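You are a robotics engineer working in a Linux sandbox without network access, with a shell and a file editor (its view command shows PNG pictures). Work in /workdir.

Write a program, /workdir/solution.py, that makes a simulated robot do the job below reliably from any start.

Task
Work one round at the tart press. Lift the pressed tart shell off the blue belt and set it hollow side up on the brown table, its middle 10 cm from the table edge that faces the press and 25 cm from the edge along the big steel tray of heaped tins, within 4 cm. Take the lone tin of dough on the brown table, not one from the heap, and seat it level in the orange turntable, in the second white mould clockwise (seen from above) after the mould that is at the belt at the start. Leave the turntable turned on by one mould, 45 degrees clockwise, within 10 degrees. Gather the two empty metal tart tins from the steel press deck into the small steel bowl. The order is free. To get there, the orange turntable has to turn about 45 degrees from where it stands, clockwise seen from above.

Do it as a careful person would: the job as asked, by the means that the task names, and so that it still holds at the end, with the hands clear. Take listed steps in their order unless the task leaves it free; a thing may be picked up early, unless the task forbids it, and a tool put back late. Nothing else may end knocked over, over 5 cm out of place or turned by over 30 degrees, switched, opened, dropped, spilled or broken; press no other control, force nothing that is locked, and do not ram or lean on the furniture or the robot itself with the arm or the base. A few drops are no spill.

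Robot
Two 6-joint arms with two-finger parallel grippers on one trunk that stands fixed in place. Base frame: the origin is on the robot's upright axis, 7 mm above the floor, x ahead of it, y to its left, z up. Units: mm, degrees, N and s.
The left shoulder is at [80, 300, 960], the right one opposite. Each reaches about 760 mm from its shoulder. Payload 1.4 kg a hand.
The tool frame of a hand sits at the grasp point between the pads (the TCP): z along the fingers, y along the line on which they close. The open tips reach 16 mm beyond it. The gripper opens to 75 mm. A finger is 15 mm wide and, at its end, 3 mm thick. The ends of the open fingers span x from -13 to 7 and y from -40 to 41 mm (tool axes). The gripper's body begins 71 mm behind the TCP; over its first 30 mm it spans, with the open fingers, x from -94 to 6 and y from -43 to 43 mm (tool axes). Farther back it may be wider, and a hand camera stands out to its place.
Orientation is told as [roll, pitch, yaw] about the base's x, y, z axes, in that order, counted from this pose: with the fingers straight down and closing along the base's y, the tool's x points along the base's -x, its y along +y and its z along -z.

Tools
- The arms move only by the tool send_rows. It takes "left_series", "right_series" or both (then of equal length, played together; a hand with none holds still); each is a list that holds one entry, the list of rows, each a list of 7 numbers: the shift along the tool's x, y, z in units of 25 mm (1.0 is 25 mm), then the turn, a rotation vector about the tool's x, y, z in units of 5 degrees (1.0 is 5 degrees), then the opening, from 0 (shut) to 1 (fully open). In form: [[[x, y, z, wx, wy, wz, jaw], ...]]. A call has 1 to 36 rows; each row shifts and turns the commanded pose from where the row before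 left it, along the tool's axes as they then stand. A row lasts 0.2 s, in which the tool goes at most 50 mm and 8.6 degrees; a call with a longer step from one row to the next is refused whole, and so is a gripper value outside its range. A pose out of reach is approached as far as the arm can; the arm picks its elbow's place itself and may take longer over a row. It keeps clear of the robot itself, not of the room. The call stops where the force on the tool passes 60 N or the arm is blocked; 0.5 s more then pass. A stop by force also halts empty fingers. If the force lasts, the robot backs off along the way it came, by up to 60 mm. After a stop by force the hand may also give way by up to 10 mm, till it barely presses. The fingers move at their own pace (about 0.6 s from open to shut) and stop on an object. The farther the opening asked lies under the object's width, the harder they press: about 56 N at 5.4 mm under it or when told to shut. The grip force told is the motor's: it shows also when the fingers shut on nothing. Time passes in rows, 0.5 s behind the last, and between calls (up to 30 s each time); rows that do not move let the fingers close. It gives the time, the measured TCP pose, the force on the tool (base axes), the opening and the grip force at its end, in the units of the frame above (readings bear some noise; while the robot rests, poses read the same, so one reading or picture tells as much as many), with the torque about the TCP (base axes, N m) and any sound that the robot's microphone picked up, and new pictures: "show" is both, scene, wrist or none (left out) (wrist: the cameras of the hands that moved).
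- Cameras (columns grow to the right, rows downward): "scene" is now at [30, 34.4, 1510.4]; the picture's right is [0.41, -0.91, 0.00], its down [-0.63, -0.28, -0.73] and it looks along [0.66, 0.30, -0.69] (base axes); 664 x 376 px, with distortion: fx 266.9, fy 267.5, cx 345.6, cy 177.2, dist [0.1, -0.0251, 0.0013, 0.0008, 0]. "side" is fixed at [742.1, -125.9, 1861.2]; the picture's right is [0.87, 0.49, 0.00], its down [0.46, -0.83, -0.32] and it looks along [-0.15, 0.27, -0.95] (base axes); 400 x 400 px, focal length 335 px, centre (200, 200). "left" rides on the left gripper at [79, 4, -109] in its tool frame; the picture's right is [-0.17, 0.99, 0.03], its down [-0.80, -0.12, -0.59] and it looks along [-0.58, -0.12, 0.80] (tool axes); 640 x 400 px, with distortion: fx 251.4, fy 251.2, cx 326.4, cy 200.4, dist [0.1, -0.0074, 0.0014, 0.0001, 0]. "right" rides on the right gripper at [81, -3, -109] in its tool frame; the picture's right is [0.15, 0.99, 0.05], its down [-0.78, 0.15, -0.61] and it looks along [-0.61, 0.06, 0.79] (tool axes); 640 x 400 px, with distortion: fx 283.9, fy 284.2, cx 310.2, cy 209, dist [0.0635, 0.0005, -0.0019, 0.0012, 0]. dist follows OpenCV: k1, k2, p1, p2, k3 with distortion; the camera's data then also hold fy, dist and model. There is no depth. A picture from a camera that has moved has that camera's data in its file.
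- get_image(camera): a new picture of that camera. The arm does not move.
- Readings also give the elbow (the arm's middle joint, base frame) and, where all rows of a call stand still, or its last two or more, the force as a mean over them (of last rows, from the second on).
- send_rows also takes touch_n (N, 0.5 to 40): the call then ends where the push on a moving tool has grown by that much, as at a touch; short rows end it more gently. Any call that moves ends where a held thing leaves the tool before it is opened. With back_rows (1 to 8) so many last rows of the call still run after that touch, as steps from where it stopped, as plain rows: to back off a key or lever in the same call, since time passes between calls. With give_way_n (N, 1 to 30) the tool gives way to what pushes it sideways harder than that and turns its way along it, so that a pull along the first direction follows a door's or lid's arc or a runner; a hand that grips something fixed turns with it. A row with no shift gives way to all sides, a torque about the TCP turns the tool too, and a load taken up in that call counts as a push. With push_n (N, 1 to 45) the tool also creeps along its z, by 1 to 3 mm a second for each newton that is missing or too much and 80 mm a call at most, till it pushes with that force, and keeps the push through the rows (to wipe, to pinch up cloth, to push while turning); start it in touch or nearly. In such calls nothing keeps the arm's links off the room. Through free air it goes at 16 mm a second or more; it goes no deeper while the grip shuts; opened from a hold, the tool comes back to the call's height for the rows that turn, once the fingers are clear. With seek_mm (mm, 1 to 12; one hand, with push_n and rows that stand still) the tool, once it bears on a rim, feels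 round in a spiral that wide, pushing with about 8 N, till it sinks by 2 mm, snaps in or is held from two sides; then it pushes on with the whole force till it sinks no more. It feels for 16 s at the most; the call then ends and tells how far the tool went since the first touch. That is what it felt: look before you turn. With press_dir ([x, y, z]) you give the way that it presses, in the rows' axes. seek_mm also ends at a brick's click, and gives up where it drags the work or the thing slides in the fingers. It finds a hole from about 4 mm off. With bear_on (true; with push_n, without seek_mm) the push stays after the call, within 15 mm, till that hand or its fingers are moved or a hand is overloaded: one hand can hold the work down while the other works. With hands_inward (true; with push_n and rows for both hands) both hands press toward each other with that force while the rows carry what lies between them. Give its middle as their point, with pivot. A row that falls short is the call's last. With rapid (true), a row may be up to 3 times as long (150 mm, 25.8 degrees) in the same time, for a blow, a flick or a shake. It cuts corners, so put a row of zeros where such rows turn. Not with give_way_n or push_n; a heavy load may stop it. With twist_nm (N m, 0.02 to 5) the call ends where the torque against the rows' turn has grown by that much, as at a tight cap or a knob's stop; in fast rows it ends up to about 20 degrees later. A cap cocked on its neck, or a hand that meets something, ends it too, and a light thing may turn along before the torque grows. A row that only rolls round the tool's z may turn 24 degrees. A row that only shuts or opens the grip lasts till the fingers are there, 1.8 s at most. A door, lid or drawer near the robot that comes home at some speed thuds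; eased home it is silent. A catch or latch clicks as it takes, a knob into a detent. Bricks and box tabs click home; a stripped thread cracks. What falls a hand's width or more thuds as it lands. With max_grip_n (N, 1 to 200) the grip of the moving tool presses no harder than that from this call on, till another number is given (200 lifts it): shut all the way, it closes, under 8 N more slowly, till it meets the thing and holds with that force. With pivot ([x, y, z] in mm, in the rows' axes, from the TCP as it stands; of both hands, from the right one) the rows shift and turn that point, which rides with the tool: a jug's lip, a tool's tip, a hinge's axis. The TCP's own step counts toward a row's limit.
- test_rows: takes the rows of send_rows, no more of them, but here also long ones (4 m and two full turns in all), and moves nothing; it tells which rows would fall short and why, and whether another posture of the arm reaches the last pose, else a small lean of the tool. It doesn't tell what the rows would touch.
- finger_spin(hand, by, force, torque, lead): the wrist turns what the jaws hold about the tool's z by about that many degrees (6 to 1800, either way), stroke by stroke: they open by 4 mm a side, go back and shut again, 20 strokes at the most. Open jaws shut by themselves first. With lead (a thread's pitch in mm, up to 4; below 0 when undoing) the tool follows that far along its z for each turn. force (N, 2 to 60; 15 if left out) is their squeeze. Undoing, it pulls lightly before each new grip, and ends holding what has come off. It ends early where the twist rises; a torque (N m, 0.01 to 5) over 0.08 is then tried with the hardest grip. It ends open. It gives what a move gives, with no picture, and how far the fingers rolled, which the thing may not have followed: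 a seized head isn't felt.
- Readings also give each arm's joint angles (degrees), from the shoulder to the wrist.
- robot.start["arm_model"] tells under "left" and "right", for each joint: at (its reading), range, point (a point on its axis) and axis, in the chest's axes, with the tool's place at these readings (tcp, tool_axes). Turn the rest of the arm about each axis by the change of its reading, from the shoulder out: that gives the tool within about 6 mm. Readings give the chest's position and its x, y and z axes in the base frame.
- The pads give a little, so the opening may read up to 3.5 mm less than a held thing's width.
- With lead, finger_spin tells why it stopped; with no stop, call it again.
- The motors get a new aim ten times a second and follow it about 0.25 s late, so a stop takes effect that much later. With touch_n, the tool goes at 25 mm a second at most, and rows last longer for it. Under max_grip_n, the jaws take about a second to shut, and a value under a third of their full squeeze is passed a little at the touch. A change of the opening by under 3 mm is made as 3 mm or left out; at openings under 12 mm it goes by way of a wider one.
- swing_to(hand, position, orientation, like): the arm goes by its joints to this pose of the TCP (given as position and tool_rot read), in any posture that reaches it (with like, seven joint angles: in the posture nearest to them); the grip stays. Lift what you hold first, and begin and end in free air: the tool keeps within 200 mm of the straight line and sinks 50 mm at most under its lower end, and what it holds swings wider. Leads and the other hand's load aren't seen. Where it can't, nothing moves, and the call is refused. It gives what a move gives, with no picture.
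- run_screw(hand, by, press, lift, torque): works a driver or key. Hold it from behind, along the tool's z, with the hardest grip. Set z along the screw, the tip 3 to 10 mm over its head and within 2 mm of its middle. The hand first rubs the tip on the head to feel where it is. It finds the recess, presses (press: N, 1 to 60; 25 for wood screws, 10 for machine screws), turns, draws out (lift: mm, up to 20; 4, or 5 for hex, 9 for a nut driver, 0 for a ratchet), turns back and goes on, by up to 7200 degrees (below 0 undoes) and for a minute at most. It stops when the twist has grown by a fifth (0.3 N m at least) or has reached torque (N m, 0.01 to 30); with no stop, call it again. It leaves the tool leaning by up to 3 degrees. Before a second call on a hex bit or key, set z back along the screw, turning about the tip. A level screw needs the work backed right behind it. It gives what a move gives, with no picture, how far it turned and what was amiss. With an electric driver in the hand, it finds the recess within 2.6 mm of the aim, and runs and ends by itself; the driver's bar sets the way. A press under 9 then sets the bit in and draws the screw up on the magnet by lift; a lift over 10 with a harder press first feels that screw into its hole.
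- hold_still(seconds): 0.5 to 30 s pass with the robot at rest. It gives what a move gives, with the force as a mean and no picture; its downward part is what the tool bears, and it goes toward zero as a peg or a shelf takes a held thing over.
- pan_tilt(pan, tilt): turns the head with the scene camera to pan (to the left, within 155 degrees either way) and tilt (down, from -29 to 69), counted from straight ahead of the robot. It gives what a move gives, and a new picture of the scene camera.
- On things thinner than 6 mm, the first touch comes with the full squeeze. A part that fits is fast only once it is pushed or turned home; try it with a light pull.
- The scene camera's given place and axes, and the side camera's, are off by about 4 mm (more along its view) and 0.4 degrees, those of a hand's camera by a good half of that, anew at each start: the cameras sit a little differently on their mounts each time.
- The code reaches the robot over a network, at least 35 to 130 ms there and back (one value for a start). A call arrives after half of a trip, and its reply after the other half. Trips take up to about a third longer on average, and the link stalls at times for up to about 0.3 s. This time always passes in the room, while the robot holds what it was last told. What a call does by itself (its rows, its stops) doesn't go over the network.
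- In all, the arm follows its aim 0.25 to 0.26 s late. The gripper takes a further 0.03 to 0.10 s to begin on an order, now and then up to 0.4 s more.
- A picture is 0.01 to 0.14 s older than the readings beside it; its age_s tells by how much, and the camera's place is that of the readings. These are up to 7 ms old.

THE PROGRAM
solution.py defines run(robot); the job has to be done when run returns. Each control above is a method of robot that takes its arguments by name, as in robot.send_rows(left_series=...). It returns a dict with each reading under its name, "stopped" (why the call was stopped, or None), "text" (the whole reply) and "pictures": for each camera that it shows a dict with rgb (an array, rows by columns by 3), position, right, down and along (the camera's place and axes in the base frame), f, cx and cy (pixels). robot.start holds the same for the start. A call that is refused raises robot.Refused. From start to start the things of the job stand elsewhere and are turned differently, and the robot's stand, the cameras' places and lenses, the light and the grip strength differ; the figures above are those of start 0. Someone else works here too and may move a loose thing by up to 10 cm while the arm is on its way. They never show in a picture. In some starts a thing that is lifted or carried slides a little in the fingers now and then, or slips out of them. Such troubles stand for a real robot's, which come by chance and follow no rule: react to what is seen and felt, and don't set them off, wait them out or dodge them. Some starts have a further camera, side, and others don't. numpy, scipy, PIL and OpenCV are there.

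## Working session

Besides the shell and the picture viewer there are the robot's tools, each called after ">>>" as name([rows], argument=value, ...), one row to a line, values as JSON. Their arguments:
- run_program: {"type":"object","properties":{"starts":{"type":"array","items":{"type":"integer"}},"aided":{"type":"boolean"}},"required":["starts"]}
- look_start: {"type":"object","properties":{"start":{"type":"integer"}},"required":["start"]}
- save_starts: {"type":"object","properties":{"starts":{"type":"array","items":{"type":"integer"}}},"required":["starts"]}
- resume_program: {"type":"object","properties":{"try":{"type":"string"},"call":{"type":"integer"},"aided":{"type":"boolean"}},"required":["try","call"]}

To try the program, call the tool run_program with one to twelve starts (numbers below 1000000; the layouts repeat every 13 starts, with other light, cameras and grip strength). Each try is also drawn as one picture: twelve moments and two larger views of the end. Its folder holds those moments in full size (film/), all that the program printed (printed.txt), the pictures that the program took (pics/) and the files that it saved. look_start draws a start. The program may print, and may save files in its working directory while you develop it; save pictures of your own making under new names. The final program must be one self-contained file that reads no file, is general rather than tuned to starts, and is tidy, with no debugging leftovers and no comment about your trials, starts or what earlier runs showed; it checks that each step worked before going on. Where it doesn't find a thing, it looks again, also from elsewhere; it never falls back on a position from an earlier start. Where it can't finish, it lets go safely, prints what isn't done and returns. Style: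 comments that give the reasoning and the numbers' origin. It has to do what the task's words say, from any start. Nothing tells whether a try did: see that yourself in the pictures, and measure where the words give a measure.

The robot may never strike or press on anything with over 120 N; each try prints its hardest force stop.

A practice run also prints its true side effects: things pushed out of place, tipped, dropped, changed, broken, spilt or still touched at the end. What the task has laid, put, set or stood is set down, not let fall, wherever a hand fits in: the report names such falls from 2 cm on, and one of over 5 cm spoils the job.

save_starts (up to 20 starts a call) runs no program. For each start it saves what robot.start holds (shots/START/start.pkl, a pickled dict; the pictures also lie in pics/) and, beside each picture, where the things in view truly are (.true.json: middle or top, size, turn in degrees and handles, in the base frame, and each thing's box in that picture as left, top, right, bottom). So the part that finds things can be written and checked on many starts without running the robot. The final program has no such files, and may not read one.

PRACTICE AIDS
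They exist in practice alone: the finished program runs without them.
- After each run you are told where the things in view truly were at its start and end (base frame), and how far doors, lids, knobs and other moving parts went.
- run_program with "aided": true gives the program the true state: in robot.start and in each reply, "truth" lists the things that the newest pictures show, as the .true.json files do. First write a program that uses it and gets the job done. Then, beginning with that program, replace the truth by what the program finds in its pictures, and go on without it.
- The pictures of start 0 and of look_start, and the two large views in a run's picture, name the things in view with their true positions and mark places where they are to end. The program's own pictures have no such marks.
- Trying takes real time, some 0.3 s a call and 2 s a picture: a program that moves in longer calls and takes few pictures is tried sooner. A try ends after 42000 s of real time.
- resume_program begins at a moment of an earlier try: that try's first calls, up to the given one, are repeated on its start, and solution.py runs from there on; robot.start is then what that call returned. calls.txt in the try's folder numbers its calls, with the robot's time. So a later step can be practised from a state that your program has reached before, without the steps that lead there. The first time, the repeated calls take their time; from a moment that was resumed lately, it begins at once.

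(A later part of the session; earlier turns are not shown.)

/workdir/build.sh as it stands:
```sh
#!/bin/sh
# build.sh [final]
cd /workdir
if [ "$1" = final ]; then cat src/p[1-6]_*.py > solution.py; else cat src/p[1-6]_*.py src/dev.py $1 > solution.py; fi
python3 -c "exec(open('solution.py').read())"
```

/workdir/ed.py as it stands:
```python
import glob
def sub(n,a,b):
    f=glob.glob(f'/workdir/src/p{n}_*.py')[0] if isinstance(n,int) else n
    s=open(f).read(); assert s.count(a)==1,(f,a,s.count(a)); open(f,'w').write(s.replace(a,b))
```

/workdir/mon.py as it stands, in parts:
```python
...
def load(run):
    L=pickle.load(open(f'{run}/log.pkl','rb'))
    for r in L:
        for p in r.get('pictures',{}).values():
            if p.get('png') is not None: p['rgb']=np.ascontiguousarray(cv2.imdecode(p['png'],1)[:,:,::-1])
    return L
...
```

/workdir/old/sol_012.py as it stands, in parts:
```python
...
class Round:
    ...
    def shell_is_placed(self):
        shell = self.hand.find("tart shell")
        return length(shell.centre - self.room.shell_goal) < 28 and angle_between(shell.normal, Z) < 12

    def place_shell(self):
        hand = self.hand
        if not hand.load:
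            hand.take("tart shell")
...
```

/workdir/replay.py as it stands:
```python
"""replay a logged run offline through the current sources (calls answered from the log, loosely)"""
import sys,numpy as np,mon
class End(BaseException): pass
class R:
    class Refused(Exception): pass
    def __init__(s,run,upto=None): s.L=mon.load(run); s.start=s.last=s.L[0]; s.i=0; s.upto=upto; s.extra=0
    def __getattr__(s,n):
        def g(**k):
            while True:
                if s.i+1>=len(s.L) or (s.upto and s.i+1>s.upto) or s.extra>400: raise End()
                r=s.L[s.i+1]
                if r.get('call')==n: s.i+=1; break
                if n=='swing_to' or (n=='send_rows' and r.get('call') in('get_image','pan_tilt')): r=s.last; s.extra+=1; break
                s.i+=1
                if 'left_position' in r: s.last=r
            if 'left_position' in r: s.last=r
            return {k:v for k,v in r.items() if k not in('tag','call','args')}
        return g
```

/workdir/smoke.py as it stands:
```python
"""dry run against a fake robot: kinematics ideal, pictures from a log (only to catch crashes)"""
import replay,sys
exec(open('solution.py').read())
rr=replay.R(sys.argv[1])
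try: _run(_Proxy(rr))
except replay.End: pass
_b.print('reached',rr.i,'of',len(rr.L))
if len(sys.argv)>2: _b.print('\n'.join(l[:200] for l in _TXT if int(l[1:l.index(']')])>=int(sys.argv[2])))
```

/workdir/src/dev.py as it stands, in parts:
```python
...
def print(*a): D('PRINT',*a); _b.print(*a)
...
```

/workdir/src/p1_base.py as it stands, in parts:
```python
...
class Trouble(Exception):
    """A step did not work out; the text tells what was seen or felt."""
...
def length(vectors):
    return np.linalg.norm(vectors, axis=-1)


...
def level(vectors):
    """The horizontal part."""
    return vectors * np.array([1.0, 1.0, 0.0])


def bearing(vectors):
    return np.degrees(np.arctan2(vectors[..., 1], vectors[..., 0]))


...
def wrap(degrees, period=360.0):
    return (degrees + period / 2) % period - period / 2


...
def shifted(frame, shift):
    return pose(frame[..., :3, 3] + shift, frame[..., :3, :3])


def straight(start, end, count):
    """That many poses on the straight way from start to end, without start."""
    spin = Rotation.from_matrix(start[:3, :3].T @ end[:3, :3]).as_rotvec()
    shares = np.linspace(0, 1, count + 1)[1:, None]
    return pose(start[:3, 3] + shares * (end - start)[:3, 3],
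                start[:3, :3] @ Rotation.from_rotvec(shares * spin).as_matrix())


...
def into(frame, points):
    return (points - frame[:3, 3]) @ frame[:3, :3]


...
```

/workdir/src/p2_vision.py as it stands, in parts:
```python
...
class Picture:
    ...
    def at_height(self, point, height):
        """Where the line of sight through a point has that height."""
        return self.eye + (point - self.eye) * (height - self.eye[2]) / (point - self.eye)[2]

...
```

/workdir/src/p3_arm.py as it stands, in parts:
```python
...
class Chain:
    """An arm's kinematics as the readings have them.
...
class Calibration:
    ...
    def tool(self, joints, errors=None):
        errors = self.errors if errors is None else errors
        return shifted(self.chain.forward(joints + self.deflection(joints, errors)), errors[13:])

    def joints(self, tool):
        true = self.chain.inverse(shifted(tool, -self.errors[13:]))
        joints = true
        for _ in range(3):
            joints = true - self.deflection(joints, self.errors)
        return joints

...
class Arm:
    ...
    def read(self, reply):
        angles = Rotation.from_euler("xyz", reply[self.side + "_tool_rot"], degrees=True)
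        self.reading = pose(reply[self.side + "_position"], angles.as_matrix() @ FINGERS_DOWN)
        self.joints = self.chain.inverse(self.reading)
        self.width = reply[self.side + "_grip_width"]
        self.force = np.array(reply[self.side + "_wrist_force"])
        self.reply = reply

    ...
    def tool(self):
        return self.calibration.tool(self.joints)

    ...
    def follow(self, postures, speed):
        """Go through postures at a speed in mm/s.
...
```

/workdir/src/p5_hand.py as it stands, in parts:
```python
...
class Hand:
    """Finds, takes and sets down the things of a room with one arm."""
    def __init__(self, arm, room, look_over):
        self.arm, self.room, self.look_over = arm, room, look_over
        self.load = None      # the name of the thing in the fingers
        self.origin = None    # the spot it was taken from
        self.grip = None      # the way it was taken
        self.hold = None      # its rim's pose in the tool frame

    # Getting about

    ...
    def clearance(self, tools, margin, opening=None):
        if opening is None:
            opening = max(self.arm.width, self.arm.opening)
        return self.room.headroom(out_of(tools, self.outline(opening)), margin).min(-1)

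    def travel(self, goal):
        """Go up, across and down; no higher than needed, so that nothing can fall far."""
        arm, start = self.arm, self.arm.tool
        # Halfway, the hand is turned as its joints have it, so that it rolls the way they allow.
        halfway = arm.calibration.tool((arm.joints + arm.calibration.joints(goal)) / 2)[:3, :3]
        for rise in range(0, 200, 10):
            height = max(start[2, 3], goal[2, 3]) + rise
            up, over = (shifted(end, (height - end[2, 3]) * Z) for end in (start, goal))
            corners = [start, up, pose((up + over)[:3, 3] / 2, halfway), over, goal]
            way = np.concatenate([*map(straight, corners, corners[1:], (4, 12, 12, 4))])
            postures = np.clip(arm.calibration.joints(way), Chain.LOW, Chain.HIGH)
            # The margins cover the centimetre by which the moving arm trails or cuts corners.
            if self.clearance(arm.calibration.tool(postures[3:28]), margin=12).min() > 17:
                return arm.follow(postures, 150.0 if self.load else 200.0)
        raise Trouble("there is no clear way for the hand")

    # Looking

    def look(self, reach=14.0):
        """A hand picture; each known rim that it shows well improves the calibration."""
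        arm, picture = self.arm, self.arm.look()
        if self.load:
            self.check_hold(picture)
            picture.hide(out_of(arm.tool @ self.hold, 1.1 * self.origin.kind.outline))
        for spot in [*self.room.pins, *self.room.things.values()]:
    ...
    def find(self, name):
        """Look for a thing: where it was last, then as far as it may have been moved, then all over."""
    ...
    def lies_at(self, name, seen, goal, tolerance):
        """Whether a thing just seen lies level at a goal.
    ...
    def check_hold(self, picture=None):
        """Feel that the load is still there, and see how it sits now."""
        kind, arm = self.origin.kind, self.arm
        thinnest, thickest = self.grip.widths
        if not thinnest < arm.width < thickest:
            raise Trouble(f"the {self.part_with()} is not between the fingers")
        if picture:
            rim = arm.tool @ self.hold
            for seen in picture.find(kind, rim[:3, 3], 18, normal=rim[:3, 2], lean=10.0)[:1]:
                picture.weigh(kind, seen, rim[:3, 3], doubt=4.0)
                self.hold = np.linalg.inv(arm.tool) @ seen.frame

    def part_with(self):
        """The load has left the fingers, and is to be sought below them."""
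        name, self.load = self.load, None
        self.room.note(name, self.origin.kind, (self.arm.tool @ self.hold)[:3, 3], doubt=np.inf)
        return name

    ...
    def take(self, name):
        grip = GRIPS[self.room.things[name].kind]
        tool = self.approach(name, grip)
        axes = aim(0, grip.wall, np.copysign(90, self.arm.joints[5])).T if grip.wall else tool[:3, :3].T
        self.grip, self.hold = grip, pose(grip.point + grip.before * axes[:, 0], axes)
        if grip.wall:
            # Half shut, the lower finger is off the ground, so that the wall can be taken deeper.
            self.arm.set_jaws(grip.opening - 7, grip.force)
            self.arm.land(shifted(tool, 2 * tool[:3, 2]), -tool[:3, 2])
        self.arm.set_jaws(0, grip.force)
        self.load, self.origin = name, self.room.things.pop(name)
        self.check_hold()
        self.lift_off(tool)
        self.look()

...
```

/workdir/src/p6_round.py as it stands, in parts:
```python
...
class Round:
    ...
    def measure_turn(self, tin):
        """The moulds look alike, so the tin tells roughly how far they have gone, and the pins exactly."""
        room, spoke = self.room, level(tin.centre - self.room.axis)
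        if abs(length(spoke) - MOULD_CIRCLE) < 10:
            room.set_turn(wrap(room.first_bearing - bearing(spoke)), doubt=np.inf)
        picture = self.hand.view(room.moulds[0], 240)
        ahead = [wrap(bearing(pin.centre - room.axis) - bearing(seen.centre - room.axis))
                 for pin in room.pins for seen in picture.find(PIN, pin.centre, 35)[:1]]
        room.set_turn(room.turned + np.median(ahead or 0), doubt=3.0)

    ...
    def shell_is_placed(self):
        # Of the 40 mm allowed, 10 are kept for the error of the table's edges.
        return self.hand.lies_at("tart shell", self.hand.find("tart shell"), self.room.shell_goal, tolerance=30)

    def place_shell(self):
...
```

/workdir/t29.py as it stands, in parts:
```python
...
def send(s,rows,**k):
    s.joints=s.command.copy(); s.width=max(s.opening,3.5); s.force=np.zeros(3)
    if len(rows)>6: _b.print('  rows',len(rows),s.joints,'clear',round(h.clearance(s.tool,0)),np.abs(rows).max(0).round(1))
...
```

```bash
cd /workdir && cp -r src old/src_022 && python3 - <<'E'
from ed import sub
sub(6,'''        ahead = [wrap(bearing(pin.centre - room.axis) - bearing(seen.centre - room.axis))
                 for pin in room.pins for seen in picture.find(PIN, pin.centre, 35)[:1]]
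''','''        pairs = [(pin.centre, picture.at_height(seen.centre, pin.centre[2]))
                 for pin in room.pins for seen in picture.find(PIN, pin.centre, 35)[:1]]
        ahead = [wrap(bearing(believed - room.axis) - bearing(seen - room.axis)) for believed, seen in pairs]
''')
s=open('src/p5_hand.py').read()
old=s[s.index('    def travel(self, goal):'):s.index('    # Looking')]
sub(5,old,'''    def travel(self, goal):
        """Go to a pose over all that is in the way; a load stays low, so that it cannot fall far."""
        arm, start = self.arm, self.arm.tool
        # Halfway, the hand is turned as its joints have it, so that it rolls the way they allow.
        halfway = arm.calibration.tool((arm.joints + arm.calibration.joints(goal)) / 2)
        halfway[:3, 3] = (start + goal)[:3, 3] / 2
        line = np.concatenate([[start], straight(start, halfway, 16), straight(halfway, goal, 16)])
        places = line[:, :3, 3]
        lowest = places[:, 2].min() if self.load else places[:, 2].max()
        # The margins cover the centimetre by which the moving arm trails or cuts corners.
        needed = np.clip(places[:, 2] + 19 - self.clearance(line, margin=12), lowest, lowest + 200)
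        ramps = (needed - length(level(places - places[:, None]))).max(1)    # of 45 degrees
        for rise in range(0, 150, 10):
            over = shifted(line, np.outer(ramps + rise - places[:, 2], Z))
            way = np.concatenate([straight(start, over[0], 4), over[1:], straight(over[-1], goal, 4)])
            postures = np.clip(arm.calibration.joints(way), Chain.LOW, Chain.HIGH)
            if self.clearance(arm.calibration.tool(postures[3:-4]), margin=12).min() > 16:
                return arm.follow(postures, 100.0 if self.load else 200.0)
        raise Trouble("there is no clear way for the hand")

''')
sub(5,'''        self.hold = None      # its rim's pose in the tool frame
''','''        self.hold = None      # its rim's pose in the tool frame
        self.slipped = set()  # the things that have left the fingers by themselves
''')
sub(5,'''        if not thinnest < arm.width < thickest:
            raise''','''        if not thinnest < arm.width < thickest:
            self.slipped.add(self.load)
            raise''')
sub(5,'''        self.check_hold()
        self.part_with()
''','''        self.check_hold()
        self.slipped.discard(self.part_with())
''')
sub(6,'''        # Of the 40 mm allowed, 10 are kept for the error of the table's edges.
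        return self.hand.lies_at("tart shell", self.hand.find("tart shell"), self.room.shell_goal, tolerance=30)
''','''        shell = self.hand.find("tart shell")
        if "tart shell" in self.hand.slipped:    # it is to be set down, even if it has fallen on its place
            return False
        # Of the 40 mm allowed, 10 are kept for the error of the table's edges.
        return self.hand.lies_at("tart shell", shell, self.room.shell_goal, tolerance=30)
''')
E
cat > e11.py <<'E'

# test only: let each thing go once, part way along its carry
_follow=Arm.follow; _travel=Hand.travel
_rng=None; _done=set()
def _tr(s,goal):
    global _rng
    if _rng is None: _rng=np.random.default_rng(int(s.room.axis[0]*1000))
    if s.load and s.load not in _done and length((goal-s.arm.tool)[:3,3])>120:
        _done.add(s.load)
        def f(arm,postures,speed):
            Arm.follow=_follow
            c=into(s.room.frame,(arm.calibration.tool(postures)@s.hold)[:,:3,3])
            ok=[k for k in range(7,len(c)-4) if not 245<c[k,0]<405 and not (c[k,0]<300 and c[k,1]<-200)]
            k=ok[_rng.integers(len(ok))]
            _follow(arm,postures[:k+1],speed); _b.print('TEST drop',s.load,c[k].round())
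            arm.opening=OPEN; arm.send(np.zeros((3,6))); arm.opening=0; arm.send(np.zeros((1,6))) if 0 else None
            arm.opening=OPEN
            raise Trouble('let go')
        Arm.follow=f
    try: return _travel(s,goal)
    finally: Arm.follow=_follow
Hand.travel=_tr
E
./build.sh e11.py; python3 smoke.py runs/013_start21 | tail -3
```

```text
Trouble: the tart shell is not between the fingers.
Trouble: the tart shell does not show where it was.
reached 182 of 183
```

>>> run_program(starts=[0,2,3], aided=true)

```text
start 0: the program ran to its end; ended at 403 s after 219 calls; force stops 0; side effects: none; picture: runs/024_start0/film.png
truly, at the start (base frame, mm): tart shell middle [767.0, 242.0, 859.0], turned -144.0 degrees; brown table top [718.0, -60.0, 793.0], turned -138.0 degrees; tin of dough middle [645.0, 74.0, 801.0], turned -23.0 degrees; front mould top [428.0, 435.0, 851.0], turned -138.0 degrees; orange turntable middle [523.0, 531.0, 834.0], turned to -0.0 degrees (shut 0.0, open 360.0); browned tart tin middle [484.0, 299.0, 800.0], turned 138.0 degrees; small steel bowl middle [590.0, -85.0, 824.0], turned -45.0 degrees; browned tart tin middle [600.0, 309.0, 800.0], turned -139.0 degrees; tin of dough middle [430.0, -332.0, 849.0], turned -56.0 degrees; tin of dough middle [381.0, -267.0, 841.0], turned -106.0 degrees; tin of dough middle [396.0, -274.0, 816.0], turned 4.0 degrees; tin of dough middle [358.0, -328.0, 826.0], turned 87.0 degrees; tin of dough middle [437.0, -345.0, 835.0], turned 85.0 degrees; tin of dough middle [439.0, -317.0, 820.0], turned 151.0 degrees; tin of dough middle [367.0, -318.0, 806.0], turned -145.0 degrees; tin of dough middle [441.0, -320.0, 806.0], turned -128.0 degrees
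truly, at the end (base frame, mm): tart shell middle [698.0, 58.0, 801.0], turned 24.0 degrees; brown table top [718.0, -60.0, 793.0], turned -138.0 degrees; tin of dough middle [493.0, 294.0, 806.0], turned -3.0 degrees; orange turntable middle [523.0, 531.0, 834.0], turned to -0.0 degrees (shut 0.0, open 360.0); browned tart tin middle [495.0, 294.0, 800.0], turned 136.0 degrees; small steel bowl middle [589.0, -85.0, 824.0], turned -45.0 degrees; browned tart tin middle [589.0, -85.0, 804.0], turned 114.0 degrees; tin of dough middle [430.0, -332.0, 849.0], turned -56.0 degrees; tin of dough middle [381.0, -267.0, 841.0], turned -106.0 degrees; tin of dough middle [396.0, -274.0, 816.0], turned 4.0 degrees; tin of dough middle [358.0, -328.0, 826.0], turned 87.0 degrees; tin of dough middle [437.0, -345.0, 835.0], turned 85.0 degrees; tin of dough middle [439.0, -317.0, 820.0], turned 151.0 degrees; tin of dough middle [367.0, -318.0, 806.0], turned -145.0 degrees; tin of dough middle [441.0, -320.0, 806.0], turned -128.0 degrees; tin of dough middle [324.0, -287.0, 827.0], turned 48.0 degrees
truly, parts that move: orange turntable turns from 0 (shut) to 360 (open) degrees: -0 at the start, -0 to -0 on the way, -0 at the end
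TEST drop tin of dough [ 162. -167.   92.]
Trouble: let go.
Trouble: the tin of dough is nowhere to be seen.
Trouble: the turntable is not turned on without the tin in its mould.
TEST drop tart shell [415. -91.  83.]
Trouble: let go.
Trouble: the first empty tin is nowhere to be seen.
TEST drop second empty tin [ 444. -313.   97.]
Trouble: let go.
Trouble: the tin of dough is nowhere to be seen.
Trouble: the turntable is not turned on without the tin in its mould.
Trouble: the first empty tin is nowhere to be seen.
Not done: seat the tin of dough in its mould; turn the turntable on by one mould; put the first empty tin into the bowl.

start 2: the program ran to its end; ended at 395 s after 225 calls; force stops 0; side effects: empty tin on the floor; empty tin on the floor; picture: runs/024_start2/film.png
truly, at the start (base frame, mm): tart shell middle [718.0, 375.0, 859.0], turned -134.0 degrees; brown table top [705.0, 82.0, 795.0], turned -129.0 degrees; tin of dough middle [633.0, 218.0, 802.0], turned -10.0 degrees; front mould top [341.0, 524.0, 852.0], turned -129.0 degrees; orange turntable middle [419.0, 634.0, 835.0], turned to -0.0 degrees (shut 0.0, open 360.0); browned tart tin middle [443.0, 394.0, 801.0], turned -129.0 degrees; small steel bowl middle [582.0, 94.0, 825.0], turned 61.0 degrees; browned tart tin middle [541.0, 416.0, 801.0], turned -54.0 degrees; tin of dough middle [429.0, -321.0, 825.0], turned 65.0 degrees; tin of dough middle [353.0, -288.0, 821.0], turned 145.0 degrees; tin of dough middle [471.0, -305.0, 849.0], turned 75.0 degrees; tin of dough middle [431.0, -308.0, 807.0], turned 64.0 degrees; tin of dough middle [392.0, -240.0, 827.0], turned 96.0 degrees; checked cloth middle [197.0, 645.0, 794.0], its own corners [[164.0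, 718.0, 736.0], [105.0, 569.0, 781.0], [263.0, 550.0, 796.0], [281.0, 733.0, 798.0]], 87% lying open; tin of dough middle [354.0, -289.0, 807.0], turned -128.0 degrees; dough crumb middle [255.0, 672.0, 835.0], turned -29.0 degrees
truly, at the end (base frame, mm): 
truly, parts that move: orange turntable turns from 0 (shut) to 360 (open) degrees: -0 at the start, -0 to 46.9 on the way, 46.9 at the end; third ejector pin slides from 0 (shut) to 14 (open) mm: -0 at the start, -0 to -0 on the way, -0 at the end; second ejector pin slides from 0 (shut) to 14 (open) mm: -0 at the start, -0 to -0 on the way, -0 at the end
TEST drop tin of dough [   7. -139.  102.]
Trouble: let go.
TEST drop tart shell [ 444. -142.   52.]
Trouble: let go.
TEST drop first empty tin [ 423. -302.  100.]
Trouble: let go.
Trouble: the first empty tin is nowhere to be seen.
TEST drop second empty tin [ 416. -281.  100.]
Trouble: let go.
Trouble: the second empty tin is nowhere to be seen.
Trouble: the first empty tin is nowhere to be seen.
Trouble: the second empty tin is nowhere to be seen.
Not done: put the first empty tin into the bowl; put the second empty tin into the bowl.

start 3: the program ran to its end; ended at 357 s after 189 calls; force stops 0; side effects: none; picture: runs/024_start3/film.png
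truly, at the start (base frame, mm): tart shell middle [794.0, 237.0, 867.0], turned -134.0 degrees; brown table top [756.0, -68.0, 802.0], turned -134.0 degrees; tin of dough middle [647.0, 28.0, 809.0], turned 128.0 degrees; front mould top [433.0, 405.0, 859.0], turned -134.0 degrees; orange turntable middle [521.0, 508.0, 843.0], turned to -0.0 degrees (shut 0.0, open 360.0); browned tart tin middle [523.0, 266.0, 809.0], turned -134.0 degrees; small steel bowl middle [612.0, -118.0, 833.0], turned -15.0 degrees; browned tart tin middle [623.0, 279.0, 809.0], turned -59.0 degrees; tin of dough middle [434.0, -298.0, 850.0], turned -102.0 degrees; tin of dough middle [378.0, -322.0, 836.0], turned 52.0 degrees; tin of dough middle [405.0, -269.0, 830.0], turned -53.0 degrees; tin of dough middle [375.0, -289.0, 815.0], turned -172.0 degrees; tin of dough middle [449.0, -304.0, 825.0], turned 8.0 degrees; tin of dough middle [415.0, -360.0, 834.0], turned 91.0 degrees; tin of dough middle [424.0, -350.0, 815.0], turned -141.0 degrees; tin of dough middle [390.0, -222.0, 837.0], turned 177.0 degrees
truly, at the end (base frame, mm): tart shell middle [727.0, 48.0, 809.0], turned -137.0 degrees; brown table top [756.0, -68.0, 802.0], turned -134.0 degrees; tin of dough middle [524.0, 268.0, 814.0], turned 141.0 degrees; front mould top [433.0, 405.0, 859.0], turned -134.0 degrees; orange turntable middle [521.0, 508.0, 843.0], turned to -0.0 degrees (shut 0.0, open 360.0); browned tart tin middle [522.0, 267.0, 809.0], turned -136.0 degrees; small steel bowl middle [612.0, -118.0, 833.0], turned -15.0 degrees; browned tart tin middle [612.0, -118.0, 813.0], turned -124.0 degrees; tin of dough middle [434.0, -298.0, 850.0], turned -102.0 degrees; tin of dough middle [378.0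, -322.0, 836.0], turned 52.0 degrees; tin of dough middle [405.0, -269.0, 830.0], turned -53.0 degrees; tin of dough middle [375.0, -289.0, 815.0], turned -172.0 degrees; tin of dough middle [449.0, -304.0, 825.0], turned 8.0 degrees; tin of dough middle [415.0, -360.0, 834.0], turned 91.0 degrees; tin of dough middle [424.0, -350.0, 815.0], turned -141.0 degrees; tin of dough middle [390.0, -222.0, 837.0], turned 177.0 degrees
truly, parts that move: orange turntable turns from 0 (shut) to 360 (open) degrees: -0 at the start, -0 to -0 on the way, -0 at the end
TEST drop tin of dough [ 173. -187.   63.]
Trouble: let go.
Trouble: the tin of dough is nowhere to be seen.
Trouble: the turntable is not turned on without the tin in its mould.
TEST drop tart shell [ 460. -185.   33.]
Trouble: let go.
Trouble: the first empty tin is nowhere to be seen.
TEST drop second empty tin [ 480. -369.   94.]
Trouble: let go.
Trouble: the tin of dough is nowhere to be seen.
Trouble: the turntable is not turned on without the tin in its mould.
Trouble: the first empty tin is nowhere to be seen.
Not done: seat the tin of dough in its mould; turn the turntable on by one mould; put the first empty tin into the bowl.
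```

```bash
cd /workdir && python3 - <<'E'
import mon,numpy as np
L=mon.load('runs/022_start34'); rows=L[114]['args']['left_series'][0]
open('solution.py','w').write(f'''
import numpy as np, cv2
rows=np.array({rows})
def run(robot):
    r=robot.send_rows(left_series=[[[0]*7]*5],max_grip_n=30)
    ims=[]
    for k in range(0,12,2):
        r=robot.send_rows(left_series=[rows[k:k+2].tolist()],show="wrist")
        print(k+2,r["time"],r["left_position"],r["left_grip_width"],r["left_grasp_force"],r["stopped"])
        ims.append(np.asarray(r["pictures"]["left"]["rgb"])[70:230,280:420,::-1])
        if r["stopped"]: break
    cv2.imwrite("m.png",np.hstack(ims))
''')
E
```

```text
(no output)
```

>>> resume_program(try="022_start34", call=113, aided=true)

```text
start 34: the program ran to its end; ended at 205 s after 4 calls; force stops 0; side effects: shell was dropped, not set down; tart shell was let fall 5 cm into its place; picture: runs/025_start34/film.png
truly, at the start (base frame, mm): tart shell middle [816.0, 228.0, 875.0], turned -146.0 degrees; brown table top [753.0, -81.0, 810.0], turned -139.0 degrees; tin of dough middle [679.0, 54.0, 817.0], turned -83.0 degrees; front mould top [475.0, 420.0, 867.0], turned -139.0 degrees; orange turntable middle [572.0, 514.0, 850.0], turned to -0.0 degrees (shut 0.0, open 360.0); browned tart tin middle [552.0, 273.0, 816.0], turned -139.0 degrees; small steel bowl middle [659.0, -163.0, 840.0], turned 148.0 degrees; browned tart tin middle [653.0, 277.0, 816.0], turned -64.0 degrees; tin of dough middle [354.0, -299.0, 843.0], turned 46.0 degrees; tin of dough middle [305.0, -268.0, 827.0], turned 116.0 degrees; tin of dough middle [282.0, -249.0, 833.0], turned -76.0 degrees; tin of dough middle [294.0, -324.0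, 808.0], turned -1.0 degrees; tin of dough middle [353.0, -266.0, 822.0], turned -177.0 degrees; tin of dough middle [300.0, -322.0, 793.0], turned 65.0 degrees; tin of dough middle [387.0, -341.0, 842.0], turned 86.0 degrees; tin of dough middle [340.0, -381.0, 837.0], turned 134.0 degrees
truly, at the end (base frame, mm): tart shell middle [744.0, 119.0, 817.0], turned 168.0 degrees; brown table top [753.0, -81.0, 810.0], turned -139.0 degrees; tin of dough middle [437.0, 516.0, 874.0], turned -89.0 degrees; front mould top [437.0, 516.0, 867.0], turned 176.0 degrees; orange turntable middle [572.0, 514.0, 850.0], turned to 44.9 degrees (shut 0.0, open 360.0); browned tart tin middle [555.0, 280.0, 816.0], turned -139.0 degrees; small steel bowl middle [659.0, -163.0, 840.0], turned 148.0 degrees; browned tart tin middle [653.0, 277.0, 816.0], turned -64.0 degrees; tin of dough middle [354.0, -299.0, 843.0], turned 46.0 degrees; tin of dough middle [305.0, -268.0, 827.0], turned 116.0 degrees; tin of dough middle [282.0, -249.0, 833.0], turned -76.0 degrees; tin of dough middle [294.0, -324.0, 808.0], turned -1.0 degrees; tin of dough middle [353.0, -266.0, 822.0], turned -177.0 degrees; tin of dough middle [300.0, -322.0, 793.0], turned 65.0 degrees; tin of dough middle [387.0, -341.0, 842.0], turned 86.0 degrees; tin of dough middle [340.0, -381.0, 837.0], turned 134.0 degrees
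truly, parts that move: orange turntable turns from 0 (shut) to 360 (open) degrees: -0 at the start, -0 to 44.9 on the way, 44.9 at the end
2 201.6 [784.8, 220.9, 899.5] 4.8 28.1 None
4 202.6 [750.8, 171.2, 898.5] 4.8 28.0 None
6 204.5 [720.0, 124.9, 895.1] 0.0 46.3 stopped in row 2 (left hand): the held thing left the tool; the commanded pose is now the measured one
```

```bash
cd /workdir && ./build.sh
```

```text
(no output)
```

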